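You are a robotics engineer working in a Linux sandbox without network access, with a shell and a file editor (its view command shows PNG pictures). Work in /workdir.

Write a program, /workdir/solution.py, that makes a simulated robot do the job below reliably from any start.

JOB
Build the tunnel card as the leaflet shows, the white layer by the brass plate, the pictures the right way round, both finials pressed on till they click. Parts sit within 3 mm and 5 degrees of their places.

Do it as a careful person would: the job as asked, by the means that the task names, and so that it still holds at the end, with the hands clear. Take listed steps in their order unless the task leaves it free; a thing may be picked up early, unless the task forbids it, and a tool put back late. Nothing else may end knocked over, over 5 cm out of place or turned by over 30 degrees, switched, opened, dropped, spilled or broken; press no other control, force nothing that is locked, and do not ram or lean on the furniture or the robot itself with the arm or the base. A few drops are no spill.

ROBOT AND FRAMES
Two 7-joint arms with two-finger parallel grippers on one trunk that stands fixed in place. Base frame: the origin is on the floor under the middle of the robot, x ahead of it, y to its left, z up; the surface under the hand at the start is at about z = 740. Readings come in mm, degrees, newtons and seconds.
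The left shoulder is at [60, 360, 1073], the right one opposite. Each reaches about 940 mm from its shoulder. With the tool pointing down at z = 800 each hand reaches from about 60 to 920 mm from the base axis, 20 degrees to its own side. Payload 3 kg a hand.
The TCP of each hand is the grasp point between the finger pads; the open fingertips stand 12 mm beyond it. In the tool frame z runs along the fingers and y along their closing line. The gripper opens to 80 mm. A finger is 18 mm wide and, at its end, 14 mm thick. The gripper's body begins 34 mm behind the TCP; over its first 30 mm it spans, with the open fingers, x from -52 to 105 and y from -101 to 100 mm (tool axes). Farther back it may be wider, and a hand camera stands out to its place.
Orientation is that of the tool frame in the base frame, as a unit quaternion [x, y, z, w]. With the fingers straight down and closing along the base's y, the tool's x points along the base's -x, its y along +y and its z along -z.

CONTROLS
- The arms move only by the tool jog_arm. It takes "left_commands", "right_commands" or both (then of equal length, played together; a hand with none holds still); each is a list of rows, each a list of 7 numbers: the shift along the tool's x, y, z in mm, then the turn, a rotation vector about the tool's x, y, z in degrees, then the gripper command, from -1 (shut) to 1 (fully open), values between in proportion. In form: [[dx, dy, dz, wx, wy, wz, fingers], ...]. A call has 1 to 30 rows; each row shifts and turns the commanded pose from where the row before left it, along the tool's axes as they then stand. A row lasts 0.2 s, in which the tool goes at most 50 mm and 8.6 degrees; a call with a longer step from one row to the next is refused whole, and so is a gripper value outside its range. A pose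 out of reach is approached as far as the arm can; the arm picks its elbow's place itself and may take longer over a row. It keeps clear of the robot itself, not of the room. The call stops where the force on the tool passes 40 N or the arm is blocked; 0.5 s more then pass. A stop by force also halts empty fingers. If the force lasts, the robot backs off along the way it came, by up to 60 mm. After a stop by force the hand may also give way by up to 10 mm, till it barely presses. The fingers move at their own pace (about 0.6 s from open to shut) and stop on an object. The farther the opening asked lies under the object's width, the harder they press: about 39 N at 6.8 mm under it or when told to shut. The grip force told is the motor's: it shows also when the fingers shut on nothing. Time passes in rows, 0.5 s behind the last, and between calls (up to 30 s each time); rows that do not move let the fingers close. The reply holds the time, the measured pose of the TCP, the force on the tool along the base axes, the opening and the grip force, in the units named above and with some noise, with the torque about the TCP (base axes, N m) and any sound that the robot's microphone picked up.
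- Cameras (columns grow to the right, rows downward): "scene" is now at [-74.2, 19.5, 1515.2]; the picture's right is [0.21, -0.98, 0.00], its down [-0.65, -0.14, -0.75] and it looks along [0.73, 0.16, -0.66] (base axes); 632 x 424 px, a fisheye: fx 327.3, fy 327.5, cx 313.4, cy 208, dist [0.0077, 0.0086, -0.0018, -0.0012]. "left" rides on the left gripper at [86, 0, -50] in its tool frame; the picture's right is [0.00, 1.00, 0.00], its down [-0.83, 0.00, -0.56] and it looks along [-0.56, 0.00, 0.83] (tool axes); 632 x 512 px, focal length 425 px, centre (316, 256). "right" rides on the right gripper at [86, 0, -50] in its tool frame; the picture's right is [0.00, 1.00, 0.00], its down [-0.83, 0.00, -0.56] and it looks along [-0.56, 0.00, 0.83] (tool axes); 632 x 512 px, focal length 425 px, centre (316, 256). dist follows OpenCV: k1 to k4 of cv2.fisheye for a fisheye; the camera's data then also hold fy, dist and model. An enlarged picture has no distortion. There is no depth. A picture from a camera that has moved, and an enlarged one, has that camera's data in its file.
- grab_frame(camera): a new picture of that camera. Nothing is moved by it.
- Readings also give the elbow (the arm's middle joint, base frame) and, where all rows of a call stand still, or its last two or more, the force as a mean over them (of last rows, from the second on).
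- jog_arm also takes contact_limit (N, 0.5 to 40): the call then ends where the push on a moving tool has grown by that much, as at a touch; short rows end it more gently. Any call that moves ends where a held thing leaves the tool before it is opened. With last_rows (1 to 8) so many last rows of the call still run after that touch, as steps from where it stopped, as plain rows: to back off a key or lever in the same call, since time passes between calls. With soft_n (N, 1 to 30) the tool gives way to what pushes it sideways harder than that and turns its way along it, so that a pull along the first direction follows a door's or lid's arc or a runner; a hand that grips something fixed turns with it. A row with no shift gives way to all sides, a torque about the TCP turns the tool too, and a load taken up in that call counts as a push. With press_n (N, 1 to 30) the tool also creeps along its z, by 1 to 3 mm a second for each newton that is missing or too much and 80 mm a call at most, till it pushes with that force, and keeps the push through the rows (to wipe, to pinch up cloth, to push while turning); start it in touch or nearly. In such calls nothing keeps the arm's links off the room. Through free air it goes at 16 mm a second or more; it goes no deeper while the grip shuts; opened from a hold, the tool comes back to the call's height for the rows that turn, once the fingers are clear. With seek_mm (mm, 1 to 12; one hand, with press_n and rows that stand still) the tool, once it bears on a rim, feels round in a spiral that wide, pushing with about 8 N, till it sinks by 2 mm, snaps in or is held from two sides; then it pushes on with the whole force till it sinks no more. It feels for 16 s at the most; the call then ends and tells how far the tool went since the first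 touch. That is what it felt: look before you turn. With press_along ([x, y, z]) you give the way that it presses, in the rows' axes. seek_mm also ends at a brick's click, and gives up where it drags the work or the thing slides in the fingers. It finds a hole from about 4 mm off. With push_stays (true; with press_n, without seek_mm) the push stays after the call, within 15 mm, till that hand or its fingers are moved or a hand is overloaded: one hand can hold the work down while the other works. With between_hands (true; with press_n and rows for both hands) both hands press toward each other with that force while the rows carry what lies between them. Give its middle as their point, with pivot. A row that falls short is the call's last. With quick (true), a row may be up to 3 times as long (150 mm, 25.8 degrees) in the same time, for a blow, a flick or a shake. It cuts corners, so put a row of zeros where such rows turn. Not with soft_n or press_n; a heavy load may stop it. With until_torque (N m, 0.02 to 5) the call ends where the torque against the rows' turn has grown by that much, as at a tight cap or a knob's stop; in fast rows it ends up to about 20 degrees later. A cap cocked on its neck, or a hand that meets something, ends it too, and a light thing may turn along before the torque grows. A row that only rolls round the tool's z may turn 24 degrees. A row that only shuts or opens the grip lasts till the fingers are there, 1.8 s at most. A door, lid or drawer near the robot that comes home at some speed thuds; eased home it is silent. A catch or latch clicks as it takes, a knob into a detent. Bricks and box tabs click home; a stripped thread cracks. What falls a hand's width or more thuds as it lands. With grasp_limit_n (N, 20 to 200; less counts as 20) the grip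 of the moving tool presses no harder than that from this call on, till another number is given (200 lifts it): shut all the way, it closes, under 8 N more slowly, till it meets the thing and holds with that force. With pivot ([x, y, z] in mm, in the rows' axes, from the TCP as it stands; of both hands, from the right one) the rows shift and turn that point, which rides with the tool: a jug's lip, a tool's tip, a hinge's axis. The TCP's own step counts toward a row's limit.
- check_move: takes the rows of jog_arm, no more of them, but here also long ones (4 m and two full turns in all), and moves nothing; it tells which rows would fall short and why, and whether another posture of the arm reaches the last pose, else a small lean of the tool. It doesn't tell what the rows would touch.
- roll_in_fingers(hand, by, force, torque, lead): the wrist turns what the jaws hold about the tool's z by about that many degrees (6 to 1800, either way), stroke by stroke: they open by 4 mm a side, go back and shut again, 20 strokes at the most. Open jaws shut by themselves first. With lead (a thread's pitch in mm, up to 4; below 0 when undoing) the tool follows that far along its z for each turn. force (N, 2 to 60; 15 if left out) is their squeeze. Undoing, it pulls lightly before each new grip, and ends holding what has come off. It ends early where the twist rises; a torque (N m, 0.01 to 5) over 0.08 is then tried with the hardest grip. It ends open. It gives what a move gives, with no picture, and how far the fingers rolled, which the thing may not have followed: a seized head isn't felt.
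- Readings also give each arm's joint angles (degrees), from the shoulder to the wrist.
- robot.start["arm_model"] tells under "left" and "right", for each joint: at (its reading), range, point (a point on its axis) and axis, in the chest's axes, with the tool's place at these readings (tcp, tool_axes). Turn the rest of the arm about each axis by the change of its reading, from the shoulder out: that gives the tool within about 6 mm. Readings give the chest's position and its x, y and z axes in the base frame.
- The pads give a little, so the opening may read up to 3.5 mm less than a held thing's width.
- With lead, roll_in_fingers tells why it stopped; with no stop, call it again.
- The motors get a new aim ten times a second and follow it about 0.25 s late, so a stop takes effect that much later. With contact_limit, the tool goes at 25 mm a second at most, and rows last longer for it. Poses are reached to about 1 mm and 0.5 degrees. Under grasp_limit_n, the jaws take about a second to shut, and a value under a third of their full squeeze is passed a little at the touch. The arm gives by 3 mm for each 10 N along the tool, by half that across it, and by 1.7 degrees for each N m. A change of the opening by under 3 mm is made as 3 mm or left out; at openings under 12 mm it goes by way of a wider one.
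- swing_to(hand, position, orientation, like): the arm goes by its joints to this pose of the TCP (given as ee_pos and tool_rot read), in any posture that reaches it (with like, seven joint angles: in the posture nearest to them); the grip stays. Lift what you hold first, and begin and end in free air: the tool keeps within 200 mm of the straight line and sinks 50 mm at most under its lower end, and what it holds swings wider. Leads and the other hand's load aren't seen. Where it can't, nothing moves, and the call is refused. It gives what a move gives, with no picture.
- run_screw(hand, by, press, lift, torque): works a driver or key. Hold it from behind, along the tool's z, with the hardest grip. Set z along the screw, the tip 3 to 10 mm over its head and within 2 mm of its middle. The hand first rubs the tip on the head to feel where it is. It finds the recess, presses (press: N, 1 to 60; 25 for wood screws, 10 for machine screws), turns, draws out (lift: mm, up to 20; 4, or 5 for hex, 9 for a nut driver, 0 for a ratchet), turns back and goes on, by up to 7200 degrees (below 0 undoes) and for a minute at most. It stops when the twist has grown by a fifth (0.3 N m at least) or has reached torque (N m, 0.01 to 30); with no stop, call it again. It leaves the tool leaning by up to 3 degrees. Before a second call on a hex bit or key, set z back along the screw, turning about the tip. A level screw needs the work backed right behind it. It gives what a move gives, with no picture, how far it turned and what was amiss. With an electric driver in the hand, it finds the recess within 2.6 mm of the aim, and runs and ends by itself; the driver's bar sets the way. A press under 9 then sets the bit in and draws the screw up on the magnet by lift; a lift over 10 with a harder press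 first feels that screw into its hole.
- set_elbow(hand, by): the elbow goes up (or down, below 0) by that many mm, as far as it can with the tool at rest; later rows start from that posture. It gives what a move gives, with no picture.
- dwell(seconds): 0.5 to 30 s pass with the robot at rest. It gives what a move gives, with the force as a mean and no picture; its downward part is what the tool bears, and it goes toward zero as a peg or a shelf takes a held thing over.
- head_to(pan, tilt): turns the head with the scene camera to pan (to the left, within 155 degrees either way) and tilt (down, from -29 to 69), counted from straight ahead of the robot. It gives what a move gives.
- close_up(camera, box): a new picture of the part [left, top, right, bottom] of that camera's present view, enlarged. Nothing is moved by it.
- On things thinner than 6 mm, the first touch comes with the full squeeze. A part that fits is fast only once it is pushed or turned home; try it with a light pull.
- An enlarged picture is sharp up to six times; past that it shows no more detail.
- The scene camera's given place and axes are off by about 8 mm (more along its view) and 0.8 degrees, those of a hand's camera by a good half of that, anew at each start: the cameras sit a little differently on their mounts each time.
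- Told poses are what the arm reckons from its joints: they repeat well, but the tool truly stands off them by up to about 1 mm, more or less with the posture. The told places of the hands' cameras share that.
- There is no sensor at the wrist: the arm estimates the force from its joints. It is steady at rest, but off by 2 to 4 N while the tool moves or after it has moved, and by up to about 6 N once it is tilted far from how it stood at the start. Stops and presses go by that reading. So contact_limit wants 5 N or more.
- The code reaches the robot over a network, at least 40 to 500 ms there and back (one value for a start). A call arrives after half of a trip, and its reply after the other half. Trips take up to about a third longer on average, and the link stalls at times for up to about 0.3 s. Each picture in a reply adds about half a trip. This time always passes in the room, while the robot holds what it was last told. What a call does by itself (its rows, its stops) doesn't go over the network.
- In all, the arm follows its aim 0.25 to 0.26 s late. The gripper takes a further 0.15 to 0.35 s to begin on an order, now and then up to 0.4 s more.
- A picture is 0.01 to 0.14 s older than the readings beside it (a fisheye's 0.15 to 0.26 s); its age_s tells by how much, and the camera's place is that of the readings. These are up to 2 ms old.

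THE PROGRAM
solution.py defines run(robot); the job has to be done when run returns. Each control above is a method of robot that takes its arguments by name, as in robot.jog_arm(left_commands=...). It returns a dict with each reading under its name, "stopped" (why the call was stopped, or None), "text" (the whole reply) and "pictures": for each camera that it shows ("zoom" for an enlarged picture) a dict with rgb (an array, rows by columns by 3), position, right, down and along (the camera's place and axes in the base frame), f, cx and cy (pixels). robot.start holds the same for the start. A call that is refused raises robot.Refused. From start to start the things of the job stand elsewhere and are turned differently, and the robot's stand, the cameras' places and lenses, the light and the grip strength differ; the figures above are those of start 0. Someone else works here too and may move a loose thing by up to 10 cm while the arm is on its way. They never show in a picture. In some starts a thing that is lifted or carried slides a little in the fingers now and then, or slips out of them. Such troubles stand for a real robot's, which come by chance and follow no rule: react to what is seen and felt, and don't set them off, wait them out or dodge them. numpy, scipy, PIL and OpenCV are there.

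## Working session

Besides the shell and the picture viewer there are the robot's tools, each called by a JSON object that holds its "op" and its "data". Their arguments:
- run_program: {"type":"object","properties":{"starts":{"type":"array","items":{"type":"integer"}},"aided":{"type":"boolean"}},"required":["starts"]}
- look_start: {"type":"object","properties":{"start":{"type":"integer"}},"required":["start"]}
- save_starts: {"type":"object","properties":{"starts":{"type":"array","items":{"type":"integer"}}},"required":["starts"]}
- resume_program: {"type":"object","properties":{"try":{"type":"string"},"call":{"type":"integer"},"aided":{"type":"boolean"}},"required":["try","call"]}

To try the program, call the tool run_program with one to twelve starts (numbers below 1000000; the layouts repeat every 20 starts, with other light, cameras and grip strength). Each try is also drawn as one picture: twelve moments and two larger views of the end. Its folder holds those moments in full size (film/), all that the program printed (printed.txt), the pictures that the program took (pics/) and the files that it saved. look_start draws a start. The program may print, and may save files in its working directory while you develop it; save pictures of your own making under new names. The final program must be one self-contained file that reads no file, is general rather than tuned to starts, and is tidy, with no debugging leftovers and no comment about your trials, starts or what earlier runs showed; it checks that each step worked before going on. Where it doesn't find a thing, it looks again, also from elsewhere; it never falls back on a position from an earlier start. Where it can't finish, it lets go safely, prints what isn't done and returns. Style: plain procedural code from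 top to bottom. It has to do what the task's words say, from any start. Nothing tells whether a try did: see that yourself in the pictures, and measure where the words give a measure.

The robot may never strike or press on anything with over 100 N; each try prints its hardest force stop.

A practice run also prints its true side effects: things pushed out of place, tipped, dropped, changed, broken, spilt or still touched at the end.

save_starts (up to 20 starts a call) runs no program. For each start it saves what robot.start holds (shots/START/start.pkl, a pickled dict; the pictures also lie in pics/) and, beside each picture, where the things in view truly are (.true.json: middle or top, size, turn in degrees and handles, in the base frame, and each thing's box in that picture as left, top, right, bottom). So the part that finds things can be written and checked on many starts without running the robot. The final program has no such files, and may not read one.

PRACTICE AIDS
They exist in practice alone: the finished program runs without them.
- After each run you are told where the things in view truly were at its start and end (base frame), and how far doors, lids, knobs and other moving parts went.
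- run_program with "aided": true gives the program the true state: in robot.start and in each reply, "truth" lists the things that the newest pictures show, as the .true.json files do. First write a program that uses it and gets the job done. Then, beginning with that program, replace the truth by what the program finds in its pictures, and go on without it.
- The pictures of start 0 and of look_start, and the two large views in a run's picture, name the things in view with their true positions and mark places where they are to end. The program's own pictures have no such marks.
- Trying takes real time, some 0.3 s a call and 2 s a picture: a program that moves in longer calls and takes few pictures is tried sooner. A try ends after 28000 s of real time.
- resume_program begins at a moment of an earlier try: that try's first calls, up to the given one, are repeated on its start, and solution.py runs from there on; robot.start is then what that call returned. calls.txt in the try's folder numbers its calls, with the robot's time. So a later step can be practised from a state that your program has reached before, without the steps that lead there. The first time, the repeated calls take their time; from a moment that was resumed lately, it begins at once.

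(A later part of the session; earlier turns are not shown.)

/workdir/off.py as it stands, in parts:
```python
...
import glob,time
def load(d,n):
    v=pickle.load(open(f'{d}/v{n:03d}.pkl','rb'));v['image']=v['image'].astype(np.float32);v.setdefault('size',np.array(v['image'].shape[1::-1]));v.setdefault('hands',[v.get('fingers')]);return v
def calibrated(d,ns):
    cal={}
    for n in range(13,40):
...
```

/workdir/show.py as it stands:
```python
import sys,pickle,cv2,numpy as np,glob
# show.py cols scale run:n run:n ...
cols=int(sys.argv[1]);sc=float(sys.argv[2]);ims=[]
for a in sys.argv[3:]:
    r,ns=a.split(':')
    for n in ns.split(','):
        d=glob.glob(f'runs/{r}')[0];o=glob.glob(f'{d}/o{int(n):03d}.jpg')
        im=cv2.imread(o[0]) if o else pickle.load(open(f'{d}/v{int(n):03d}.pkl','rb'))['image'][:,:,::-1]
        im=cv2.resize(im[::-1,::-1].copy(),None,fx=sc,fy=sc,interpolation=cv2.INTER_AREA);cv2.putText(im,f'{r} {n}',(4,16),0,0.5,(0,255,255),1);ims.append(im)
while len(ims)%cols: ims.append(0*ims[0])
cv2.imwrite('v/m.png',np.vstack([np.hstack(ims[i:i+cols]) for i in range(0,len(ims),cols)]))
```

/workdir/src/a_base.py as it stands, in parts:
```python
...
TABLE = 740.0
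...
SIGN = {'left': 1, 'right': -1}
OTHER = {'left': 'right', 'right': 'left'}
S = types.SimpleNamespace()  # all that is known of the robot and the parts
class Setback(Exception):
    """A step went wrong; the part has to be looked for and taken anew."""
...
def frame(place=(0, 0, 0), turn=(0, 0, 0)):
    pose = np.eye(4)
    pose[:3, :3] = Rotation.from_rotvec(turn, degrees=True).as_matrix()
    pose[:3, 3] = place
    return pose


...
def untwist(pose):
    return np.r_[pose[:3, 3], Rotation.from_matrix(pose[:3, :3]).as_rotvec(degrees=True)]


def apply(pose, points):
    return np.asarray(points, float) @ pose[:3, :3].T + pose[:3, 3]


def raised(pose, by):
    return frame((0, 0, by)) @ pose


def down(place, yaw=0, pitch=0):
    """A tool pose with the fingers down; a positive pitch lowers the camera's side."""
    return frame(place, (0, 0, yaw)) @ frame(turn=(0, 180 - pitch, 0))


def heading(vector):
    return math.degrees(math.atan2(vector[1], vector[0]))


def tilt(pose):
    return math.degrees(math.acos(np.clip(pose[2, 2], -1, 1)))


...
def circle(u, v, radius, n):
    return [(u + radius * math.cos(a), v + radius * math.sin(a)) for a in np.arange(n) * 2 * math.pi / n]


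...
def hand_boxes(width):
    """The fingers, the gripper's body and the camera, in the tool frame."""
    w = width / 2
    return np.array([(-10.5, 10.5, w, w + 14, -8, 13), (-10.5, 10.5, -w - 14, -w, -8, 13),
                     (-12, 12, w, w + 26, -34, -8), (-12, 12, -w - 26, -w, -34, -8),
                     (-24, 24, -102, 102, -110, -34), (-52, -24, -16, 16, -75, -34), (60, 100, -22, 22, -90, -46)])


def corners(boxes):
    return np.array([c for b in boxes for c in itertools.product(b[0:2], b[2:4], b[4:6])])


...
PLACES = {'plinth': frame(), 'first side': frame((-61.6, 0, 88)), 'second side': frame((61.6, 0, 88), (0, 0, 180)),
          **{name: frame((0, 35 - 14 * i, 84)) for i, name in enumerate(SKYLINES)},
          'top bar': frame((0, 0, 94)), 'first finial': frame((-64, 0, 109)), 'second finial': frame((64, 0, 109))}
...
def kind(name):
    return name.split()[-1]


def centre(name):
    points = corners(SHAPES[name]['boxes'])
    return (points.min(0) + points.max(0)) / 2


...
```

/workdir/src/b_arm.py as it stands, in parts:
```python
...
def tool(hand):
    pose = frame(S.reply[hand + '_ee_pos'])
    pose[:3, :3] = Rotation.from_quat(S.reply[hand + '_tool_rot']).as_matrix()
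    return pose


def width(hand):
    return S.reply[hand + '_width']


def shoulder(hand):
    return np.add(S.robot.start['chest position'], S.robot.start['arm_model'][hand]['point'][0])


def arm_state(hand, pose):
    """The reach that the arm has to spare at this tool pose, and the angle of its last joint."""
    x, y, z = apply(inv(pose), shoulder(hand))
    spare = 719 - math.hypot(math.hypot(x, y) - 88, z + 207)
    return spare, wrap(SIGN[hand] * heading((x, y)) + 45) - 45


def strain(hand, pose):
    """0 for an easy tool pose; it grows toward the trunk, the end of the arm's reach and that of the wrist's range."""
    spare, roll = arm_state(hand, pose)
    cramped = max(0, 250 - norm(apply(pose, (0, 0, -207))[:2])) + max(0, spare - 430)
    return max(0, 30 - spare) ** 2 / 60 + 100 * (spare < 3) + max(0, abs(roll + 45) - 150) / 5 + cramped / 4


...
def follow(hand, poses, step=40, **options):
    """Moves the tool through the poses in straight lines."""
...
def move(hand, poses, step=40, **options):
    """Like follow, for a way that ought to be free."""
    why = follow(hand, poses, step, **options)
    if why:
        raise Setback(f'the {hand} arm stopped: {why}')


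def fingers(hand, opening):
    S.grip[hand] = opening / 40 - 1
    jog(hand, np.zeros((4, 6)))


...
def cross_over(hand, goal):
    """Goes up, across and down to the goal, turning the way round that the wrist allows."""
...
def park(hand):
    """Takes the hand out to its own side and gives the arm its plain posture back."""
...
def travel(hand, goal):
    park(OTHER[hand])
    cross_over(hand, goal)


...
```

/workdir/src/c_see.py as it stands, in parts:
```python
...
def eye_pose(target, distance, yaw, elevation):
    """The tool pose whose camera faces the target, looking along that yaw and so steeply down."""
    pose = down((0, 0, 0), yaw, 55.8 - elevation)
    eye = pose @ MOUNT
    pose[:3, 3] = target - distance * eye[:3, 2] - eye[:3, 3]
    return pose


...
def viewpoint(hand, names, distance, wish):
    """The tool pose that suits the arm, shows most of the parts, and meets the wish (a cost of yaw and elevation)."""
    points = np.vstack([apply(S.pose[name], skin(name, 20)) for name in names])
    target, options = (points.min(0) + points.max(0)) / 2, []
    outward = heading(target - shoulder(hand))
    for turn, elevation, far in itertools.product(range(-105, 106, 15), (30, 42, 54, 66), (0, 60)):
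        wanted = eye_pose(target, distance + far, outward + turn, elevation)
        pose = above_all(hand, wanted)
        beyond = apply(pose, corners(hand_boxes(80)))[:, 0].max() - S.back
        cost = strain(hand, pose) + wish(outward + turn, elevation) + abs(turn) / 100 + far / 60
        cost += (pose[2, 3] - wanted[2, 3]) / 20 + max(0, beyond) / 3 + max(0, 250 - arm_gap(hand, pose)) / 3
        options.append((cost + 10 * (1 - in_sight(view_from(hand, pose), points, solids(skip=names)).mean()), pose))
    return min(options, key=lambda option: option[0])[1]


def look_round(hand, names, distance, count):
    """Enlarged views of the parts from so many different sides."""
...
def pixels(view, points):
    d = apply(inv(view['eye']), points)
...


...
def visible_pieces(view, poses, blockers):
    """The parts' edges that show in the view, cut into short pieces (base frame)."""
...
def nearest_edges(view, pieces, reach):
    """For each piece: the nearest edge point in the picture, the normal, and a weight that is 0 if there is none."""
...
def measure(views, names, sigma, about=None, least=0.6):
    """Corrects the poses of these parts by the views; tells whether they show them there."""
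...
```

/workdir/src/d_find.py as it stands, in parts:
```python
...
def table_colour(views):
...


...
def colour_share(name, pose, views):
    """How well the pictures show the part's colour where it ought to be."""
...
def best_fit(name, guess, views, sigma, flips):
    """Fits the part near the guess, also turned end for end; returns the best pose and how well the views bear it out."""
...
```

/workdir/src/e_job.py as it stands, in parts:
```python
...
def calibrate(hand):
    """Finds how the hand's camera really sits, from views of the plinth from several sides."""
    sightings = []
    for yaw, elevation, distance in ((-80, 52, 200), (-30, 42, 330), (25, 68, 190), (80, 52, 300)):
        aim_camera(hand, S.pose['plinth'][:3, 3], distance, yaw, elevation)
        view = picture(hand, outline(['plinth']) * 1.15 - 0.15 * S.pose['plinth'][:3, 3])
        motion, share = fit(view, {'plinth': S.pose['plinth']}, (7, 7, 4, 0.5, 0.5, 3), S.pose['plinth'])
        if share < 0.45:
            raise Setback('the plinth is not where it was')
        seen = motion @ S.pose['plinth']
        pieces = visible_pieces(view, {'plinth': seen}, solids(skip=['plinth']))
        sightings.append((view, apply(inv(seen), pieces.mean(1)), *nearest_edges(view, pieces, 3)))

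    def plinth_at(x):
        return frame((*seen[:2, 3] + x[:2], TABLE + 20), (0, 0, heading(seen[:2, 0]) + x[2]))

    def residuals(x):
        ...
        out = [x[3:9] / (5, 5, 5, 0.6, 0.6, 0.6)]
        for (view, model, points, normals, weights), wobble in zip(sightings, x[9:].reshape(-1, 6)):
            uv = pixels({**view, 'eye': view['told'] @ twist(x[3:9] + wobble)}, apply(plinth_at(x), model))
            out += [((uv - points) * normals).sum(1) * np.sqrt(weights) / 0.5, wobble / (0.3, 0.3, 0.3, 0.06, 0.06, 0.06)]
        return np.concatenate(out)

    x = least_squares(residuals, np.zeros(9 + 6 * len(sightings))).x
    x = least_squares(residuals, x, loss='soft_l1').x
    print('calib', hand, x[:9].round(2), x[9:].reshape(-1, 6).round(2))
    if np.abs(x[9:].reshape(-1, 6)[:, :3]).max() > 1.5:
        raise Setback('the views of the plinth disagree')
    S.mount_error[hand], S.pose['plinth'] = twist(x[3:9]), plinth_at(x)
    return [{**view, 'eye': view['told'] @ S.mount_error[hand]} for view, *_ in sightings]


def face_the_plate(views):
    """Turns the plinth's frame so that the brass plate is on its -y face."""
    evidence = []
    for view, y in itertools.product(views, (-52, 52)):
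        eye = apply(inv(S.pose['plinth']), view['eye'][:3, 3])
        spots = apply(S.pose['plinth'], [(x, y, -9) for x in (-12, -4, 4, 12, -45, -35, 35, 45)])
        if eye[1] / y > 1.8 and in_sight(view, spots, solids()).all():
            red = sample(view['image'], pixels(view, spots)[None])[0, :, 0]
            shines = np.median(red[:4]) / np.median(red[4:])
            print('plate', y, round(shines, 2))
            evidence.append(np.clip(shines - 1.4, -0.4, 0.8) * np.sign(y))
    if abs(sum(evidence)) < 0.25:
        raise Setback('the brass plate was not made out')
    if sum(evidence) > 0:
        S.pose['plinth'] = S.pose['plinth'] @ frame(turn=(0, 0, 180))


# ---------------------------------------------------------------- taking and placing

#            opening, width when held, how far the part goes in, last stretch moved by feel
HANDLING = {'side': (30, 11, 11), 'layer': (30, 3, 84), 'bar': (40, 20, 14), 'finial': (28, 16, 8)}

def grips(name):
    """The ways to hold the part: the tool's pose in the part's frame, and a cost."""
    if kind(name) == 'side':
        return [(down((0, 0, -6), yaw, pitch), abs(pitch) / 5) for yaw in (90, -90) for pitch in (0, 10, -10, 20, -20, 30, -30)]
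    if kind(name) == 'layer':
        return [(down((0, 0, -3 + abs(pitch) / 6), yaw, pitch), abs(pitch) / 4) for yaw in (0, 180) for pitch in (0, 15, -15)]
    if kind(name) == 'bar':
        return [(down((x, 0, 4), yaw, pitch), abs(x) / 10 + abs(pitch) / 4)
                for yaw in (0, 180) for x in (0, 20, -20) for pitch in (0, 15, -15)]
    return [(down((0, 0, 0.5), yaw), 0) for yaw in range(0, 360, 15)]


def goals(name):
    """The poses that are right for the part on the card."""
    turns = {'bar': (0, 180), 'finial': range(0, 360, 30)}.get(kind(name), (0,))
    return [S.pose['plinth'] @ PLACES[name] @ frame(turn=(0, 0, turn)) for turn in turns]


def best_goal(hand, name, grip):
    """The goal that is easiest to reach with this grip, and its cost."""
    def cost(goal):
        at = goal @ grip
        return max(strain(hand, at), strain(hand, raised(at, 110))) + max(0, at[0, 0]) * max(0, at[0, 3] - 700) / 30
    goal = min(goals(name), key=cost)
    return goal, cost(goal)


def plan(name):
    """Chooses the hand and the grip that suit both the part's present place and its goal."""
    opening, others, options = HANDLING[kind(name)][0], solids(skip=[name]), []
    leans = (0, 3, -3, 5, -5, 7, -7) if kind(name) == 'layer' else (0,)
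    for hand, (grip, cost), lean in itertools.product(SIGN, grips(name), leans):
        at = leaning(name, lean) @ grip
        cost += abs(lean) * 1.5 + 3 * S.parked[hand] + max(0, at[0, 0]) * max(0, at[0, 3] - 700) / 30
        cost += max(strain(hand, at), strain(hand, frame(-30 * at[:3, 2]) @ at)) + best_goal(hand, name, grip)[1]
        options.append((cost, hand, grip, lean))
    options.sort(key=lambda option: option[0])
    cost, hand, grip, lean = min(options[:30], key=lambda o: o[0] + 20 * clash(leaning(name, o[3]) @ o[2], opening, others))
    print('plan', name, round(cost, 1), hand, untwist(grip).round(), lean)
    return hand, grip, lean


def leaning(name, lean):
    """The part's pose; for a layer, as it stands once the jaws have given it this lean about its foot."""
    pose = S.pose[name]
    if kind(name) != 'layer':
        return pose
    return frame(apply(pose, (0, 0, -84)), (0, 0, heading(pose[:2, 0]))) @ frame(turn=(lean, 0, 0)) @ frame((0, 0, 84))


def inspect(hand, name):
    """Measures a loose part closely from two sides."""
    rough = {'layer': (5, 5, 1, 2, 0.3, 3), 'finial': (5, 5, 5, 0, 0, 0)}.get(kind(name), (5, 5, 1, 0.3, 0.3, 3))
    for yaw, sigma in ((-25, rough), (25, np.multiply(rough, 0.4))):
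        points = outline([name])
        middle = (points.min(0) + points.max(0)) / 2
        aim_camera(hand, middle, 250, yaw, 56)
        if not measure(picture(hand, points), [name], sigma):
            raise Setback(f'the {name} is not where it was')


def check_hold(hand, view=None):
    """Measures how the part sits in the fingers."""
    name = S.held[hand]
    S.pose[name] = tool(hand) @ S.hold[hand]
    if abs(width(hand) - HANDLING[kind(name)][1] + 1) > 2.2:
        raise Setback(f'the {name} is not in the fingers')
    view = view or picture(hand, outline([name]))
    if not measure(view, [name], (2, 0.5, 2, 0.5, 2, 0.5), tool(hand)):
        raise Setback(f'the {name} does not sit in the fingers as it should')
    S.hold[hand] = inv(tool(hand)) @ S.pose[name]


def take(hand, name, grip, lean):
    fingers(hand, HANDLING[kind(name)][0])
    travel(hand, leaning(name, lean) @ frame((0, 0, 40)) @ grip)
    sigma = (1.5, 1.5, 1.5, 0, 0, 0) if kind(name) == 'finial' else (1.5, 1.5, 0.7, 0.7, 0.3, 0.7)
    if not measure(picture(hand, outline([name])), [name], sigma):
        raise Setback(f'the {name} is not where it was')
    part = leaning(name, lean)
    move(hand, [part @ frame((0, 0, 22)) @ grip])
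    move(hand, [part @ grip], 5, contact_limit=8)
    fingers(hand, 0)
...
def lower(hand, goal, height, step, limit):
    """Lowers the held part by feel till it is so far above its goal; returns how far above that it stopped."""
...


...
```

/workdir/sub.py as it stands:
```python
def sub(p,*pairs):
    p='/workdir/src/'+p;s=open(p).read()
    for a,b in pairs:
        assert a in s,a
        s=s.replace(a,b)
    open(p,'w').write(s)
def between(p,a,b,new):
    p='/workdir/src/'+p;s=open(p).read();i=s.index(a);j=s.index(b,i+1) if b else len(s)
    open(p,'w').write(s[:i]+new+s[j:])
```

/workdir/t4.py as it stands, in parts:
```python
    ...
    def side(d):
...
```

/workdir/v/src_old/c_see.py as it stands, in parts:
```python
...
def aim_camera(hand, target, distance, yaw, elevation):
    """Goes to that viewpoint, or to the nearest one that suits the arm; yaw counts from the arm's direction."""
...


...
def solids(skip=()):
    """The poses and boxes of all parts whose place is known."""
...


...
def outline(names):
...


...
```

```bash
cd /workdir && grep -ho '"name": "tunnel card leaflet"[^}]*' shots/*/pics/000_scene.true.json | head -2 | cut -c1-300; python - <<'E'
import json,glob
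for f in sorted(glob.glob('/workdir/shots/*/pics/*.true.json')):
    j=json.load(open(f)); j=j if isinstance(j,list) else j['things']
    for t in j:
        if t['name']=='tunnel card leaflet': print(f,t); raise SystemExit
E
cat >> src/d_find.py <<'E'


def survey():
    """Wide views of the bench by the free hands, from slightly different places each time."""
    views = []
    for hand in [hand for hand in SIGN if not S.held[hand]]:
        fingers(hand, 80)
        for spot in ((540, 150, 0, 62), (720, 150, 0, 62), (700, 170, -45, 50), (620, -40, -70, 50)):
            x, y, yaw, elevation = spot + S.rng.uniform(-1, 1, 4) * (20, 30, 8, 4)
            travel(hand, eye_pose((x, SIGN[hand] * y, TABLE + 30), 450, SIGN[hand] * yaw, elevation))
            views.append(picture(hand))
        S.table_colour[hand] = table_colour(views[-4:])
    return views


def nearer_hand(name):
    """The free hand whose shoulder is nearer to the part."""
    return min(SIGN, key=lambda hand: norm(S.pose[name][:3, 3] - shoulder(hand)) + 1000 * bool(S.held[hand]))


def inspect(name):
    """Measures a loose part closely from two sides; tells whether it is there."""
    views = look_round(nearer_hand(name), [name], 250, 2)
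    pose, upright = S.pose[name], tilt(S.pose[name]) < 8
    if kind(name) == 'finial':
        options = [best_fit(name, pose, views, (4, 4, 4, 15, 15, 0), [(180, 0, 0)]),
                   best_fit(name, frame(apply(pose, centre(name)) - centre(name)), views, (4, 4, 4, 0, 0, 0), [(180, 0, 0)])]
        pose, rating = max(options, key=lambda option: option[1] + 0.1 * (abs(option[0][2, 2]) > 0.99999))
    elif upright:
        pose, rating = best_fit(name, pose, views, (4, 4, 2, 2, 1, 3), [(0, 0, 180)])
    else:
        pose, rating = best_fit(name, pose, views, (4, 4, 4, 4, 4, 4), [(0, 0, 180), (180, 0, 0), (0, 180, 0)])
    shares = [fit([view], {name: pose}, (0.5, 0.5, 0.5, 0.2, 0.2, 0.2), pose)[1] for view in views]
    if max(rating, min(shares) - max(0, 0.3 - colour_share(name, pose, views))) < 0.62:
        return False
    S.pose[name] = pose
    return True


def locate(name):
    """Makes sure where a loose part is; if it is not where it was, searches the bench for it."""
    if name in S.pose and inspect(name):
        return
    if name in S.pose:
        S.last_seen[name] = S.pose.pop(name)
    views = survey()
    hints = [S.last_seen[name]] if name in S.last_seen else []
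    options = candidates(name, views, False, hints + kin(name)) + candidates(name, views, True, hints)
    tried = []
    for pose, rating in sorted(options, key=lambda option: -option[1]):
        if rating > 0.55 and len(tried) < 4 and all(norm(untwist(inv(pose) @ other)) > 12 for other in tried):
            tried.append(pose)
            S.pose[name] = pose
            if inspect(name):
                return
            del S.pose[name]
    raise Setback(f'the {name} was not found')


def kin(name):
    """The poses of the other loose parts of the same kind; such parts are laid out side by side."""
    return [pose for other, pose in S.pose.items() if kind(other) == kind(name) and other not in [name, *S.built]]
E
python - <<'E'
from sub import *
sub('c_see.py',("abs(turn) / 100 + far / 60\n","abs(turn) / 100 + far / 60 + S.rng.random() * S.setbacks\n"))
sub('e_job.py',('''    sightings = []
    for yaw, elevation, distance in ((-80, 52, 200), (-30, 42, 330), (25, 68, 190), (80, 52, 300)):
        aim_camera(hand, S.pose['plinth'][:3, 3], distance, yaw, elevation)
        view = picture(hand, outline(['plinth']) * 1.15 - 0.15 * S.pose['plinth'][:3, 3])
        motion, share = fit(view, {'plinth': S.pose['plinth']}, (7, 7, 4, 0.5, 0.5, 3), S.pose['plinth'])
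        if share < 0.45:
''','''    sightings, outward = [], heading(S.pose['plinth'][:3, 3] - shoulder(hand))
    park(OTHER[hand])
    for turn, steep, distance in ((-75, 54, 200), (-30, 42, 330), (30, 66, 190), (75, 54, 300)):
        cross_over(hand, viewpoint(hand, ['plinth'], distance,
                                   lambda yaw, elevation: abs(yaw - outward - turn) / 8 + abs(elevation - steep) / 8))
        view = picture(hand, outline(['plinth']) * 1.3 - 0.3 * S.pose['plinth'][:3, 3])
        motion, share = fit([view], {'plinth': S.pose['plinth']}, (9, 9, 5, 0.5, 0.5, 3), S.pose['plinth'])
        if share < 0.7:
'''),("    print('calib', hand, x[:9].round(2), x[9:].reshape(-1, 6).round(2))\n",""),("            print('plate', y, round(shines, 2))\n",""),
("    print('plan', name, round(cost, 1), hand, untwist(grip).round(), lean)\n",""))
between('e_job.py','# ---------------------------------------------------------------- taking','HANDLING','''def take_stock():
    """Finds the plinth, sets the cameras right by it, and notes roughly where the other parts are."""
    S.pose, views = {}, survey()
    found = [option for view in views[0::4] + views[1::4] for option in candidates('plinth', [view], False)[:1]]
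    S.pose['plinth'] = max(found, key=lambda option: option[1])[0]
    S.back = S.pose['plinth'][0, 3] + 130
    face_the_plate(calibrate('left') + calibrate('right'))
    views = [{**view, 'eye': view['told'] @ S.mount_error[view['hand']]} for view in views]
    for name in list(PLACES)[1:]:
        for pose, rating in candidates(name, views, False, kin(name))[:1]:
            if rating > 0.7:
                S.pose[name] = pose
    S.back = max(S.back, outline([name for name in S.pose if kind(name) != 'finial'])[:, 0].max() + 30)
    S.built = ['plinth']


# ---------------------------------------------------------------- the card

def goals(name):
    """The poses that are right for the part on the card."""
    turns = {'bar': (0, 180), 'finial': range(0, 360, 30)}.get(kind(name), (0,))
    return [S.pose['plinth'] @ PLACES[name] @ frame(turn=(0, 0, turn)) for turn in turns]


def misfit(name):
    """How the part stands off its place: sideways, upward, and by angle."""
    d = min((untwist(inv(goal) @ S.pose[name]) for goal in goals(name)), key=norm)
    return norm(d[:2]), d[2], norm(d[3:]) * (kind(name) != 'finial') + tilt(S.pose[name]) / 3 * (kind(name) == 'finial')


def in_place(name):
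    aside, up, angle = misfit(name)
    return aside < 2.2 and abs(up) < 1.8 and angle < 2.2


def settle_card(plinth):
    """Notes the plinth's pose, and that of the parts on it."""
    S.pose['plinth'] = plinth
    S.pose.update({name: goals(name)[0] for name in S.built})


def anchored(view):
    """The view, with its eye shifted so that it shows the card where that is known to be."""
    card = {name: S.pose[name] for name in S.built}
    motion, share = fit([view], card, (2, 2, 1.2, 0.15, 0.15, 1), S.pose['plinth'])
    if share < 0.6:
        raise Setback('the card does not look as it should')
    return {**view, 'eye': inv(motion) @ view['eye']}


def find_card():
    """Measures the plinth anew, and searches for it if it has been moved; returns the close views."""
    was = S.pose['plinth']
    for attempt in range(2):
        views = look_round(nearer_hand('plinth'), S.built, 320, 3)
        if measure(views, S.built, (5, 5, 0.4, 0, 0, 3), least=0.7) or measure(views, ['plinth'], (5, 5, 0.4, 0, 0, 3)):
            settle_card(S.pose['plinth'])
            return views
        if attempt == 0:
            for name in S.built:
                del S.pose[name]
            found = candidates('plinth', survey(), False, [was])
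            plinth = found[0][0] if found else was
            settle_card(plinth @ frame(turn=(0, 0, 180 * (plinth[:2, 0] @ was[:2, 0] < 0))))
    settle_card(was)
    raise Setback('the card was not found')


def audit():
    """Looks the card over; a part that is not seen in its place no longer counts as built."""
    views = [anchored(view) for view in find_card()]
    for name in S.built[1:]:
        if measure(views, [name], (1, 1, 2, 1, 1, 1), least=0.5) and in_place(name):
            S.pose[name] = goals(name)[0]
        else:
            S.built.remove(name)


# ---------------------------------------------------------------- taking and placing

#            opening, width when held, how far the part goes in
''')
sub('e_job.py',('''def goals(name):
    """The poses that are right for the part on the card."""
    turns = {'bar': (0, 180), 'finial': range(0, 360, 30)}.get(kind(name), (0,))
    return [S.pose['plinth'] @ PLACES[name] @ frame(turn=(0, 0, turn)) for turn in turns]


def best_goal''','def best_goal'),("down((0, 0, 0.5), yaw)","down((0, 0, -1), yaw)"),("'finial': (28, 16, 8)","'finial': (28, 16, 9)"))
between('e_job.py','def leaning',None,'''def leaning(name, lean):
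    """The part's pose; for a layer in its slot, as it stands once the jaws have given it this lean about its foot."""
    pose = S.pose[name]
    if kind(name) != 'layer' or tilt(pose) > 8:
        return pose
    return frame(apply(pose, (0, 0, -84)), (0, 0, heading(pose[:2, 0]))) @ frame(turn=(lean, 0, 0)) @ frame((0, 0, 84))


def check_grip(hand):
    name = S.held[hand]
    if abs(width(hand) - HANDLING[kind(name)][1] + 1) > 2.2:
        raise Setback(f'the {name} does not sit in the fingers')


def take(hand, name, grip, lean):
    fingers(hand, HANDLING[kind(name)][0])
    travel(hand, leaning(name, lean) @ grip @ frame((0, 0, -40)))
    sigma = (1.5, 1.5, 1.5, 0, 0, 0) if kind(name) == 'finial' else (1.5, 1.5, 0.7, 0.7, 0.3, 0.7)
    if not measure([picture(hand, outline([name]))], [name], sigma, least=0.5):
        raise Setback(f'the {name} is not where it was')
    part = leaning(name, lean)
    move(hand, [part @ grip @ frame((0, 0, -22))])
    move(hand, [part @ grip], 5, contact_limit=8)
    fingers(hand, 0)
    S.held[hand], S.hold[hand] = name, inv(grip)
    check_grip(hand)
    move(hand, [frame(25 * part[:3, 2]) @ tool(hand)], 8)


def post_watcher(hand, name):
    """Brings the free hand's camera round to where it shows the held part's face and the card."""
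    face = heading(S.pose[name][:, 0 if kind(name) == 'side' else 1])
    weight = 6 if kind(name) in ('side', 'layer') else 0
    cross_over(hand, viewpoint(hand, [name, name, 'plinth'], 370,
                               lambda yaw, elevation: weight * math.sin(math.radians(yaw - face)) ** 2 + elevation / 10))


def both_views(hand, name):
    """Views of the card and the part by both hands; the card's pose is corrected by the working hand's."""
    points = outline(S.built + [name])
    own = picture(hand, points)
    if not measure([own], S.built, (2, 2, 0.4, 0.1, 0.1, 1.5), least=0.65):
        raise Setback('the card does not look as it should')
    return [own, anchored(picture(OTHER[hand], points))]


def watch(hand, name, doubt):
    """Measures the card, and how the part sits in the fingers."""
    check_grip(hand)
    sigma = np.multiply((1, 0.3, 1, 0.3, 1.2, 0.3), doubt)
    if not measure(both_views(hand, name), [name], sigma, tool(hand), least=0.55):
        raise Setback(f'the {name} does not sit in the fingers as it should')
    S.hold[hand] = inv(tool(hand)) @ S.pose[name]


def press_till_click(hand):
    for force in (20, 30):
        if not S.clicked:
            jog(hand, np.zeros((12, 6)), press_n=force, press_along=(-tool(hand)[2, :3]).tolist())


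def put(hand, name):
    """Sets the held part in its place, with the other hand's camera looking on."""
    opening, held, depth = HANDLING[kind(name)]
    on_card = inv(S.pose['plinth']) @ best_goal(hand, name, inv(S.hold[hand]))[0]
    on_card = frame((*S.rng.normal(size=2) * min(0.2 * S.setbacks, 0.6), 0)) @ on_card

    def aim(height):
        return raised(S.pose['plinth'] @ on_card, height) @ inv(S.hold[hand])

    travel(hand, aim(depth + 25))
    post_watcher(OTHER[hand], name)
    watch(hand, name, 4)
    move(hand, [aim(depth + 25), aim(depth + 5)], 8)
    for _ in range(3):
        watch(hand, name, 1.5)
        foot = (0, 0, -depth)
        if norm((apply(S.pose[name], foot) - apply(aim(0) @ S.hold[hand], foot))[:2]) < 0.8:
            break
        move(hand, [aim(depth + 5)], 4)
    S.clicked, end = False, -1
    if kind(name) == 'layer':  # the fingers have to stay above the layers beside it
        end = 1.5 - apply(inv(S.hold[hand]), corners(hand_boxes(opening)[:2]))[:, 2].min()
    follow(hand, [aim(depth + 3), aim(end)], 4 if kind(name) == 'layer' else 2, contact_limit=7)
    if kind(name) == 'finial' and tool(hand)[2, 3] < aim(depth - 2.5)[2, 3]:
        press_till_click(hand)
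    elif tool(hand)[2, 3] > aim(end + 3)[2, 3]:
        raise Setback(f'the {name} did not go in')
    watch(hand, name, 1.5)
    if misfit(name)[0] > 3.5 or misfit(name)[2] > 3:
        raise Setback(f'the {name} went in askew')
    fingers(hand, held + 10)
    S.held[hand] = None
    move(hand, [raised(tool(hand), 70)], 20)
    S.pose[name] = S.pose['plinth'] @ on_card
    if not measure(both_views(hand, name), [name], (1, 1, 4, 0.7, 1.5, 0.7), least=0.55) or not in_place(name):
        raise Setback(f'the {name} is not seen in its place')
    if kind(name) == 'finial' and not S.clicked:
        raise Setback(f'the {name} did not click')


def press_home(name):
    """Pushes a part that stands proud down with the shut fingers."""
    top = apply(S.pose[name], (0, 0, 14 * (kind(name) == 'side')))
    options = [(hand, down(top + (0, 0, 13), yaw)) for hand in SIGN for yaw in range(-90, 91, 30)]
    hand, touch = min(options, key=lambda option: strain(*option) + S.parked[option[0]] + abs(option[1][1, 0]))
    fingers(hand, 0)
    travel(hand, raised(touch, 12))
    follow(hand, [raised(touch, -misfit(name)[1] - 2)], 2, contact_limit=9)
    if kind(name) == 'finial':
        S.clicked = False
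        press_till_click(hand)
    move(hand, [raised(touch, 40)], 15)
    if not inspect(name) or not in_place(name):
        raise Setback(f'the {name} does not go home')


def build_in(name):
    """Brings one part into its place, from wherever it now is."""
    if name not in S.held.values():
        locate(name)
        aside, up, angle = misfit(name)
        if in_place(name) and kind(name) != 'finial':
            return
        if aside < 3 and angle < 4 and up < 12 and S.setbacks < 3:
            return press_home(name)
        hand, grip, lean = plan(name)
        take(hand, name, grip, lean)
    put('left' if S.held['left'] == name else 'right', name)


def recover():
    """Frees the hands of whatever they no longer hold properly."""
    for hand, name in S.held.items():
        if name and abs(width(hand) - HANDLING[kind(name)][1] + 1) > 2.2:
            S.last_seen[name], S.held[hand] = S.pose.pop(name), None
            fingers(hand, width(hand) + 14)


def run(robot):
    S.robot, S.reply, S.rng = robot, robot.start, np.random.default_rng(0)
    S.grip, S.mount_error = {hand: 1.0 for hand in SIGN}, {hand: np.eye(4) for hand in SIGN}
    S.parked, S.held = {hand: False for hand in SIGN}, {hand: None for hand in SIGN}
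    S.hold, S.pose, S.last_seen, S.table_colour, S.built = {}, {}, {}, {}, []
    S.clicked, S.setbacks = False, 0
    work()


def work():
    checked = True
    while S.setbacks < 6 and (len(S.built) < len(PLACES) or not checked):
        try:
            recover()
            if not S.built:
                take_stock()
            elif not checked:
                audit()
                checked = True
                continue
            else:
                name = next(name for name in PLACES if name not in S.built)
                build_in(name)
                S.built.append(name)
                settle_card(S.pose['plinth'])
                checked = len(S.built) < len(PLACES)
            S.setbacks = 0
        except (Setback, S.robot.Refused) as trouble:
            print('Setback:', trouble)
            S.setbacks, checked = S.setbacks + 1, not S.built
    for hand in SIGN:
        park(hand)
    print('Not done:', [name for name in PLACES if name not in S.built])
''')
E
cat > src/z_dev.py <<'E'


# ======== development hooks
import pickle, time, traceback, sys
np.set_printoptions(precision=2, suppress=True, linewidth=200)
_print = print
def print(*a, **k):
    if 'file' in k: return _print(*a, **k)
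    with open('log.txt', 'a') as f: _print(*a, file=f)
    if str(a[0]).startswith(('Setback', 'Not done')): _print(*[str(x)[:130] for x in a], 'c', D.calls)
D = types.SimpleNamespace(n=0, truth={}, last=[], t0=time.time(), calls=0, quiet=False)
class Spy:
    def __init__(s, r): s.r = r; s.start = r.start; s.Refused = r.Refused; s.note(r.start)
    def note(s, out):
        if out.get('truth') is not None:
            D.last = out['truth'] if isinstance(out['truth'], list) else out['truth'].get('things', [])
        for line in out.get('text', '').split('\n'):
            if 'heard' in line.lower(): print('    [heard]', line, 'c', D.calls)
        if out.get('stopped'): print('    [stopped]', out['stopped'][:150], 't', out.get('t'), 'c', D.calls)
    def __getattr__(s, k):
        f = getattr(s.r, k)
        def g(**kw):
            out = f(**kw); D.calls += 1; s.note(out); return out
        return g
def truth_pose(t):
    n = t['name']; up = 10 if 'plinth' in n else 42.3 if 'side' in n else 42 if 'layer' in n else 3.5 if 'bar' in n else 7.8
    return frame(np.add(t['centre'], (0, 0, up)), (0, 0, t['yaw']))
def mine(t):
    n = t['name']
    return 'plinth' if 'plinth' in n else 'side' if 'grooved' in n else 'finial' if 'finial' in n else 'top bar' if n == 'top bar' else n.split()[0] + ' layer' if n.endswith(' layer') else None
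def from_truth(): pass
_picture, _fit, _run, _jog = picture, fit, run, jog
def jog(hand, rows, **o):
    why = _jog(hand, rows, **o)
    print(hand, D.calls, len(rows), untwist(tool(hand)).round(1), np.round(S.reply[hand + '_joint angles']), round(arm_state(hand, tool(hand))[0]), np.array(S.reply[hand + '_contact_force']), width(hand), why, file=open('jog.txt', 'a'))
    return why
def picture(hand, points=None):
    v = _picture(hand, points); D.n += 1; v['n'] = D.n; v['truth'] = list(D.last)
    pickle.dump({**v, 'image': cv2.imencode('.jpg', np.clip(v['image'] + .5, 0, 255).astype(np.uint8)[:, :, ::-1], [cv2.IMWRITE_JPEG_QUALITY, 97, cv2.IMWRITE_JPEG_SAMPLING_FACTOR, cv2.IMWRITE_JPEG_SAMPLING_FACTOR_444])[1], 'poses': dict(S.pose), 'table_colour': dict(S.table_colour), 'built': list(S.built)}, open(f'v{D.n:03d}.pkl', 'wb'))
    return v
def versus(name, pose, views):
    c = apply(pose, centre(name) + (0, 0, 0)); near = [t for v in views for t in v['truth'] if mine(t) and mine(t) in name]
    if not near: return ''
    t = min(near, key=lambda t: norm(c - t['centre']))
    return f"vs {(c - t['centre']).round(1)} tilt {tilt(pose):.0f}/{t['tilt']} yaw {heading(pose[:, 0]):.0f}/{t['yaw']:.0f}"
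def fit(views, poses, sigma, about):
    motion, share = _fit(views, poses, sigma, about)
    if D.quiet: return motion, share
    new = {n: motion @ p for n, p in poses.items()}; first = list(poses)[0]; counts = []
    for view in views:
        im = cv2.imread(f"o{view['n']:03d}.jpg") if len(poses) == 1 and first != 'plinth' and first in S.held.values() else None
        if im is None: im = np.clip(view['image'], 0, 255).astype(np.uint8)[:, :, ::-1].copy()
        pieces = visible_pieces(view, new, solids(skip=poses)); counts.append(len(pieces))
        if len(pieces):
            pts, nn, w = nearest_edges(view, pieces, 3); uv = pixels(view, pieces).mean(1); ok = (w > 0) & (abs(((pts - uv) * nn).sum(1)) < 1.5)
            for p, o in zip(uv, ok): cv2.circle(im, (int(p[0]), int(p[1])), 2, (0, 255, 0) if o else (255, 0, 255), -1)
        cv2.imwrite(f"o{view['n']:03d}.jpg", im)
    print(f"    v{[v['n'] for v in views]} {first}{'+' * (len(poses) - 1)} {share:.2f}/{counts} d", untwist(inv(about) @ motion @ about).round(1), versus(first, new[first], views))
    return motion, share
_candidates = candidates
def candidates(name, views, anyhow, hints=()):
    D.quiet = True; out = _candidates(name, views, anyhow, hints); D.quiet = False
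    print('  cand', name, anyhow, [v['n'] for v in views], *[f'| {r:.2f} {versus(name, p, views)}' for p, r in out[:3]])
    return out
def brief(x):
    if isinstance(x, np.ndarray) and x.shape == (4, 4): return str(untwist(x).round(1))
    if isinstance(x, (list, tuple)): return '(' + ' '.join(brief(y) for y in x[:6]) + ')'
    return f"v{x['n']}" if isinstance(x, dict) else f'{x:.2f}' if isinstance(x, float) else str(x)
def traced(n, before=True):
    f = globals()[n]
    def g(*a, **k):
        if before:
            print(' ', n, brief(a), 'c', D.calls, 't', S.reply['t'])
            if n in ('build_in', 'audit'): pickle.dump({k: v for k, v in vars(S).items() if k not in ('robot', 'reply')}, open(f's{D.calls:04d}.pkl', 'wb'))
        out = f(*a, **k)
        if not before: print('   ', n, brief(a), '->', brief(out))
        return out
    globals()[n] = g
for n in ('build_in', 'audit', 'put', 'take', 'press_home', 'take_stock', 'survey', 'press_till_click', 'hand_over', 'set_down', 'drag_to_edge', 'turn_over'):
    if n in globals(): traced(n)
for n in ('plan', 'inspect', 'misfit', 'colour_share_'):
    if n in globals(): traced(n, False)
def resumed(robot, state):
    vars(S).update(pickle.load(open(state, 'rb')))
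    robot.start = dict(robot.start); robot.start.setdefault('arm_model', pickle.load(open('/workdir/shots/0/start.pkl', 'rb'))['arm_model'])
    S.robot, S.reply = robot, robot.start; D.calls = int(state[-8:-4])
def run(robot):
    try: _run(Spy(robot))
    except Exception: traceback.print_exc(file=sys.stdout)
    _print('end t', S.reply['t'], 'real', round(time.time() - D.t0), 'calls', D.calls)
E
python - <<'E'
s=open('/workdir/off.py').read()
s=s.replace("def load(d,n):\n    v=pickle.load(open(f'{d}/v{n:03d}.pkl','rb'));","def load(d,n):\n    v=pickle.load(open(f'{d}/v{n:03d}.pkl','rb'))\n    if v['image'].ndim<3:v['image']=cv2.imdecode(v['image'],1)[:,:,::-1].copy()\n    ")
open('/workdir/off.py','w').write(s)
s=open('/workdir/show.py').read()
s=s.replace("pickle.load(open(f'{d}/v{int(n):03d}.pkl','rb'))['image'][:,:,::-1]","(lambda i: cv2.imdecode(i,1) if i.ndim<3 else i[:,:,::-1])(pickle.load(open(f'{d}/v{int(n):03d}.pkl','rb'))['image'])").replace("im[::-1,::-1].copy(),None,fx=sc,fy=sc","im[::-1,::-1].copy(),(int(632*sc),int(512*sc))")
open('/workdir/show.py','w').write(s)
E
./mk.sh; df -h /workdir | tail -1; du -sh runs
```

```text
"name": "tunnel card leaflet", "centre": [864.0, -48.0, 873.0], "size": [420.0, 193.0, 265.0], "yaw": -96.0, "tilt": 0, "foot_top_z": [740.0, 1005.0], "box": [293, 41, 422, 145]
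/workdir/shots/3/pics/000_left.true.json {'name': 'tunnel card leaflet', 'centre': [864.0, -48.0, 873.0], 'size': [420.0, 193.0, 265.0], 'yaw': -96.0, 'tilt': 0, 'foot_top_z': [740.0, 1005.0], 'box': [0, 288, 144, 467]}
1238 solution.py
/dev/vda        252G  2.9G   79G   4% /
1.5G	runs
```

{"op": "run_program", "data": {"starts": [12,41,47,50], "aided": true}}

```text
start 12: the program ran to its end; ended at 432 s after 191 calls; force stops 0; side effects: none; picture: runs/014_start12/film.png
truly, at the start (base frame, mm): tunnel card plinth middle [583.0, -25.0, 750.0], turned -112.0 degrees; yellow sky layer middle [635.0, 161.0, 791.0], turned -92.0 degrees; purple cliff layer middle [761.0, 156.0, 791.0], turned -92.0 degrees; red boat layer middle [551.0, 164.0, 791.0], turned -92.0 degrees; blue wave layer middle [677.0, 159.0, 791.0], turned -92.0 degrees; green dune layer middle [595.0, 162.0, 791.0], turned -92.0 degrees; white window layer middle [717.0, 158.0, 791.0], turned -92.0 degrees; grooved side middle [773.0, -185.0, 806.0], turned -84.0 degrees; grooved side middle [782.0, -264.0, 806.0], turned -84.0 degrees; top bar middle [633.0, -240.0, 760.0], turned -84.0 degrees; blue finial middle [712.0, -274.0, 756.0], turned 79.0 degrees; blue finial middle [718.0, -348.0, 747.0], turned -98.0 degrees; layer stand middle [656.0, 160.0, 751.0], turned -92.0 degrees; frame rest middle [710.0, -232.0, 750.0], turned -84.0 degrees; number five card middle [608.0, -403.0, 762.0], turned -90.0 degrees; number eight card middle [694.0, -404.0, 762.0], turned -90.0 degrees
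truly, at the end (base frame, mm): tunnel card plinth middle [583.0, -25.0, 750.0], turned -112.0 degrees; yellow sky layer middle [616.0, -38.0, 802.0], turned -112.0 degrees; purple cliff layer middle [761.0, 157.0, 791.0], turned -92.0 degrees; red boat layer middle [551.0, 163.0, 791.0], turned -92.0 degrees; blue wave layer middle [677.0, 159.0, 791.0], turned -92.0 degrees; green dune layer middle [594.0, 162.0, 791.0], turned -92.0 degrees; white window layer middle [717.0, 158.0, 791.0], turned -92.0 degrees; grooved side middle [606.0, 32.0, 805.0], turned -111.0 degrees; grooved side middle [560.0, -83.0, 805.0], turned 68.0 degrees; top bar middle [633.0, -240.0, 760.0], turned -84.0 degrees; blue finial middle [712.0, -274.0, 756.0], turned 79.0 degrees; blue finial middle [718.0, -348.0, 747.0], turned -98.0 degrees; number nine card middle [608.0, -515.0, 762.0], turned -90.0 degrees; number five card middle [608.0, -403.0, 762.0], turned -90.0 degrees; number three card middle [694.0, -516.0, 762.0], turned -90.0 degrees; number eight card middle [694.0, -404.0, 762.0], turned -90.0 degrees
Setback: the left arm stopped: stopped in row 5 (left hand): the held thing left the tool; the commanded pose is now the measured one c 128
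Setback: the purple layer does not sit in the fingers as it should c 141
Setback: the purple layer does not sit in the fingers as it should c 153
Setback: the purple layer does not sit in the fingers as it should c 165
Setback: the purple layer does not sit in the fingers as it should c 177
Setback: the purple layer does not sit in the fingers as it should c 189
Not done: ['purple layer', 'red layer', 'blue layer', 'green layer', 'white layer', 'top bar', 'first finial', 'second finial'] c 191
end t 432.3 real 801 calls 191

start 41: the program ran to its end; ended at 1327 s after 596 calls; force stops 0; side effects: none; picture: runs/014_start41/film.png
truly, at the start (base frame, mm): tunnel card plinth middle [678.0, -40.0, 750.0], turned 36.0 degrees; yellow sky layer middle [694.0, 157.0, 791.0], turned -85.0 degrees; purple cliff layer middle [819.0, 167.0, 791.0], turned -85.0 degrees; red boat layer middle [610.0, 150.0, 791.0], turned -85.0 degrees; blue wave layer middle [735.0, 160.0, 791.0], turned -85.0 degrees; green dune layer middle [653.0, 153.0, 791.0], turned -85.0 degrees; white window layer middle [775.0, 163.0, 791.0], turned -85.0 degrees; grooved side middle [818.0, -194.0, 806.0], turned -90.0 degrees; grooved side middle [818.0, -274.0, 806.0], turned -90.0 degrees; top bar middle [672.0, -234.0, 760.0], turned -90.0 degrees; blue finial middle [730.0, -210.0, 756.0], turned -90.0 degrees; blue finial middle [743.0, -328.0, 747.0], turned 47.0 degrees; layer stand middle [714.0, 158.0, 751.0], turned -85.0 degrees; frame rest middle [750.0, -234.0, 750.0], turned -90.0 degrees; number five card middle [658.0, -403.0, 762.0], turned -90.0 degrees; number eight card middle [744.0, -403.0, 762.0], turned -90.0 degrees
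truly, at the end (base frame, mm): tunnel card plinth middle [678.0, -40.0, 750.0], turned 36.0 degrees; yellow sky layer middle [658.0, -11.0, 802.0], turned 36.0 degrees; purple cliff layer middle [667.0, -22.0, 802.0], turned 36.0 degrees; red boat layer middle [675.0, -33.0, 802.0], turned 36.0 degrees; blue wave layer middle [683.0, -45.0, 802.0], turned 36.0 degrees; green dune layer middle [691.0, -56.0, 802.0], turned 36.0 degrees; white window layer middle [699.0, -68.0, 802.0], turned 35.0 degrees; grooved side middle [628.0, -75.0, 805.0], turned 36.0 degrees; grooved side middle [728.0, -4.0, 805.0], turned -144.0 degrees; top bar middle [678.0, -40.0, 851.0], turned -144.0 degrees; blue finial middle [626.0, -77.0, 862.0], turned -30.0 degrees; blue finial middle [743.0, -328.0, 747.0], turned 47.0 degrees; number nine card middle [658.0, -515.0, 762.0], turned -90.0 degrees; number five card middle [658.0, -403.0, 762.0], turned -90.0 degrees; number three card middle [744.0, -515.0, 762.0], turned -90.0 degrees; number eight card middle [744.0, -403.0, 762.0], turned -90.0 degrees
Setback: the second side does not sit in the fingers c 78
Setback: the right arm stopped: stopped in row 4 (right hand): the held thing left the tool; the commanded pose is now the measured one c 285
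Setback: the right arm stopped: stopped in row 6 (right hand): the force on the tool changed by as much as was asked; the commanded pose no c 374
Setback: the right arm stopped: stopped in row 3 (right hand): the force on the tool changed by as much as was asked; the commanded pose no c 389
Setback: the right arm stopped: stopped in row 3 (right hand): the force on the tool changed by as much as was asked; the commanded pose no c 405
Setback: the right arm stopped: stopped in row 2 (right hand): the force on the tool changed by as much as was asked; the commanded pose no c 421
Setback: the red layer was not found c 460
Setback: the red layer was not found c 486
Setback: the red layer was not found c 512
Setback: the red layer was not found c 543
Setback: the red layer was not found c 569
Setback: the red layer was not found c 595
Not done: ['red layer', 'blue layer', 'second finial'] c 596
end t 1327.0 real 1917 calls 596

start 47: the program ran to its end; ended at 2373 s after 1064 calls; force stops 0; side effects: none; picture: runs/014_start47/film.png
truly, at the start (base frame, mm): tunnel card plinth middle [705.0, 11.0, 750.0], turned -165.0 degrees; yellow sky layer middle [646.0, 179.0, 791.0], turned -90.0 degrees; purple cliff layer middle [772.0, 180.0, 791.0], turned -90.0 degrees; red boat layer middle [562.0, 178.0, 791.0], turned -90.0 degrees; blue wave layer middle [688.0, 179.0, 791.0], turned -90.0 degrees; green dune layer middle [605.0, 179.0, 791.0], turned -90.0 degrees; white window layer middle [728.0, 179.0, 791.0], turned -90.0 degrees; grooved side middle [731.0, -151.0, 806.0], turned -80.0 degrees; grooved side middle [746.0, -230.0, 806.0], turned -80.0 degrees; top bar middle [595.0, -217.0, 760.0], turned -80.0 degrees; blue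 finial middle [647.0, -183.0, 756.0], turned -80.0 degrees; blue finial middle [676.0, -246.0, 756.0], turned 138.0 degrees; frame rest middle [671.0, -203.0, 750.0], turned -80.0 degrees; number five card middle [658.0, -403.0, 762.0], turned -90.0 degrees; layer stand middle [667.0, 179.0, 751.0], turned -90.0 degrees; number eight card middle [744.0, -403.0, 762.0], turned -90.0 degrees
truly, at the end (base frame, mm): tunnel card plinth middle [705.0, 11.0, 750.0], turned -165.0 degrees; yellow sky layer middle [715.0, -23.0, 802.0], turned -165.0 degrees; purple cliff layer middle [711.0, -9.0, 802.0], turned -165.0 degrees; red boat layer middle [708.0, 4.0, 802.0], turned -165.0 degrees; blue wave layer middle [704.0, 18.0, 802.0], turned 15.0 degrees; green dune layer middle [700.0, 31.0, 802.0], turned -165.0 degrees; white window layer middle [697.0, 45.0, 802.0], turned -165.0 degrees; grooved side middle [765.0, 27.0, 805.0], turned -165.0 degrees; grooved side middle [646.0, -5.0, 805.0], turned 15.0 degrees; top bar middle [706.0, 11.0, 851.0], turned -165.0 degrees; blue finial middle [644.0, -6.0, 862.0], turned 114.0 degrees; blue finial middle [767.0, 28.0, 862.0], turned -2.0 degrees; number nine card middle [658.0, -515.0, 762.0], turned -90.0 degrees; number five card middle [658.0, -403.0, 762.0], turned -90.0 degrees; number three card middle [744.0, -515.0, 762.0], turned -90.0 degrees; number eight card middle [744.0, -403.0, 762.0], turned -90.0 degrees
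Setback: the card does not look as it should c 114
Setback: the card does not look as it should c 158
Setback: the right arm stopped: stopped in row 5 (right hand): the force on the tool changed by as much as was asked; the commanded pose no c 342
Setback: the right arm stopped: stopped in row 5 (right hand): the force on the tool changed by as much as was asked; the commanded pose no c 363
Setback: the right arm stopped: stopped in row 5 (right hand): the held thing left the tool; the commanded pose is now the measured one c 411
Setback: the blue layer is not where it was c 570
Setback: the blue layer does not go home c 588
Setback: the blue layer is not where it was c 865
Setback: the blue layer is not where it was c 878
Setback: the left arm stopped: stopped in row 3 (left hand): the force on the tool changed by as much as was asked; the commanded pose now  c 900
Setback: the right arm stopped: stopped in row 3 (right hand): the force on the tool changed by as much as was asked; the commanded pose no c 916
Setback: the right arm stopped: stopped in row 3 (right hand): the force on the tool changed by as much as was asked; the commanded pose no c 937
Setback: the right arm stopped: stopped in row 3 (right hand): the force on the tool changed by as much as was asked; the commanded pose no c 954
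Setback: the right arm stopped: stopped in row 3 (right hand): the force on the tool changed by as much as was asked; the commanded pose no c 975
Setback: the right arm stopped: stopped in row 3 (right hand): the force on the tool changed by as much as was asked; the commanded pose no c 993
Setback: the right arm stopped: stopped in row 3 (right hand): the force on the tool changed by as much as was asked; the commanded pose no c 1010
Setback: the right arm stopped: stopped in row 3 (right hand): the force on the tool changed by as much as was asked; the commanded pose no c 1028
Setback: the right arm stopped: stopped in row 3 (right hand): the force on the tool changed by as much as was asked; the commanded pose no c 1045
Setback: the right arm stopped: stopped in row 3 (right hand): the force on the tool changed by as much as was asked; the commanded pose no c 1062
Not done: ['red layer', 'blue layer'] c 1064
end t 2372.8 real 3207 calls 1064

start 50: the program ran to its end; ended at 748 s after 406 calls; force stops 0; side effects: none; picture: runs/014_start50/film.png
truly, at the start (base frame, mm): tunnel card plinth middle [685.0, 45.0, 750.0], turned -2.0 degrees; yellow sky layer middle [575.0, 244.0, 791.0], turned -76.0 degrees; purple cliff layer middle [697.0, 274.0, 791.0], turned -76.0 degrees; red boat layer middle [493.0, 224.0, 791.0], turned -76.0 degrees; blue wave layer middle [615.0, 254.0, 791.0], turned -76.0 degrees; green dune layer middle [535.0, 235.0, 791.0], turned -76.0 degrees; white window layer middle [654.0, 264.0, 791.0], turned -76.0 degrees; grooved side middle [665.0, -111.0, 806.0], turned -92.0 degrees; grooved side middle [663.0, -191.0, 806.0], turned -92.0 degrees; top bar middle [518.0, -147.0, 760.0], turned -92.0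 degrees; blue finial middle [754.0, -57.0, 747.0], turned 84.0 degrees; blue finial middle [576.0, -173.0, 756.0], turned -92.0 degrees; frame rest middle [596.0, -149.0, 750.0], turned -92.0 degrees; number five card middle [608.0, -303.0, 762.0], turned -90.0 degrees; layer stand middle [595.0, 249.0, 751.0], turned -76.0 degrees; number eight card middle [694.0, -303.0, 762.0], turned -90.0 degrees
truly, at the end (base frame, mm): tunnel card plinth middle [685.0, 45.0, 750.0], turned -3.0 degrees; yellow sky layer middle [688.0, 80.0, 802.0], turned -3.0 degrees; purple cliff layer middle [687.0, 66.0, 802.0], turned -3.0 degrees; red boat layer middle [686.0, 52.0, 802.0], turned -3.0 degrees; blue wave layer middle [686.0, 38.0, 802.0], turned 177.0 degrees; green dune layer middle [685.0, 24.0, 802.0], turned -3.0 degrees; white window layer middle [684.0, 10.0, 802.0], turned -2.0 degrees; grooved side middle [624.0, 48.0, 805.0], turned -3.0 degrees; grooved side middle [747.0, 42.0, 805.0], turned 177.0 degrees; top bar middle [686.0, 45.0, 851.0], turned -3.0 degrees; blue finial middle [622.0, 48.0, 862.0], turned 82.0 degrees; blue finial middle [749.0, 42.0, 862.0], turned 23.0 degrees; number nine card middle [608.0, -415.0, 762.0], turned -90.0 degrees; number three card middle [694.0, -415.0, 762.0], turned -90.0 degrees; number five card middle [608.0, -303.0, 762.0], turned -90.0 degrees; card rest middle [700.0, -359.0, 748.0], turned -90.0 degrees
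Setback: the right arm stopped: stopped in row 7 (right hand): the held thing left the tool; the commanded pose is now the measured one c 269
Setback: the second finial did not click c 378
Not done: [] c 406
end t 748.1 real 1305 calls 406
```

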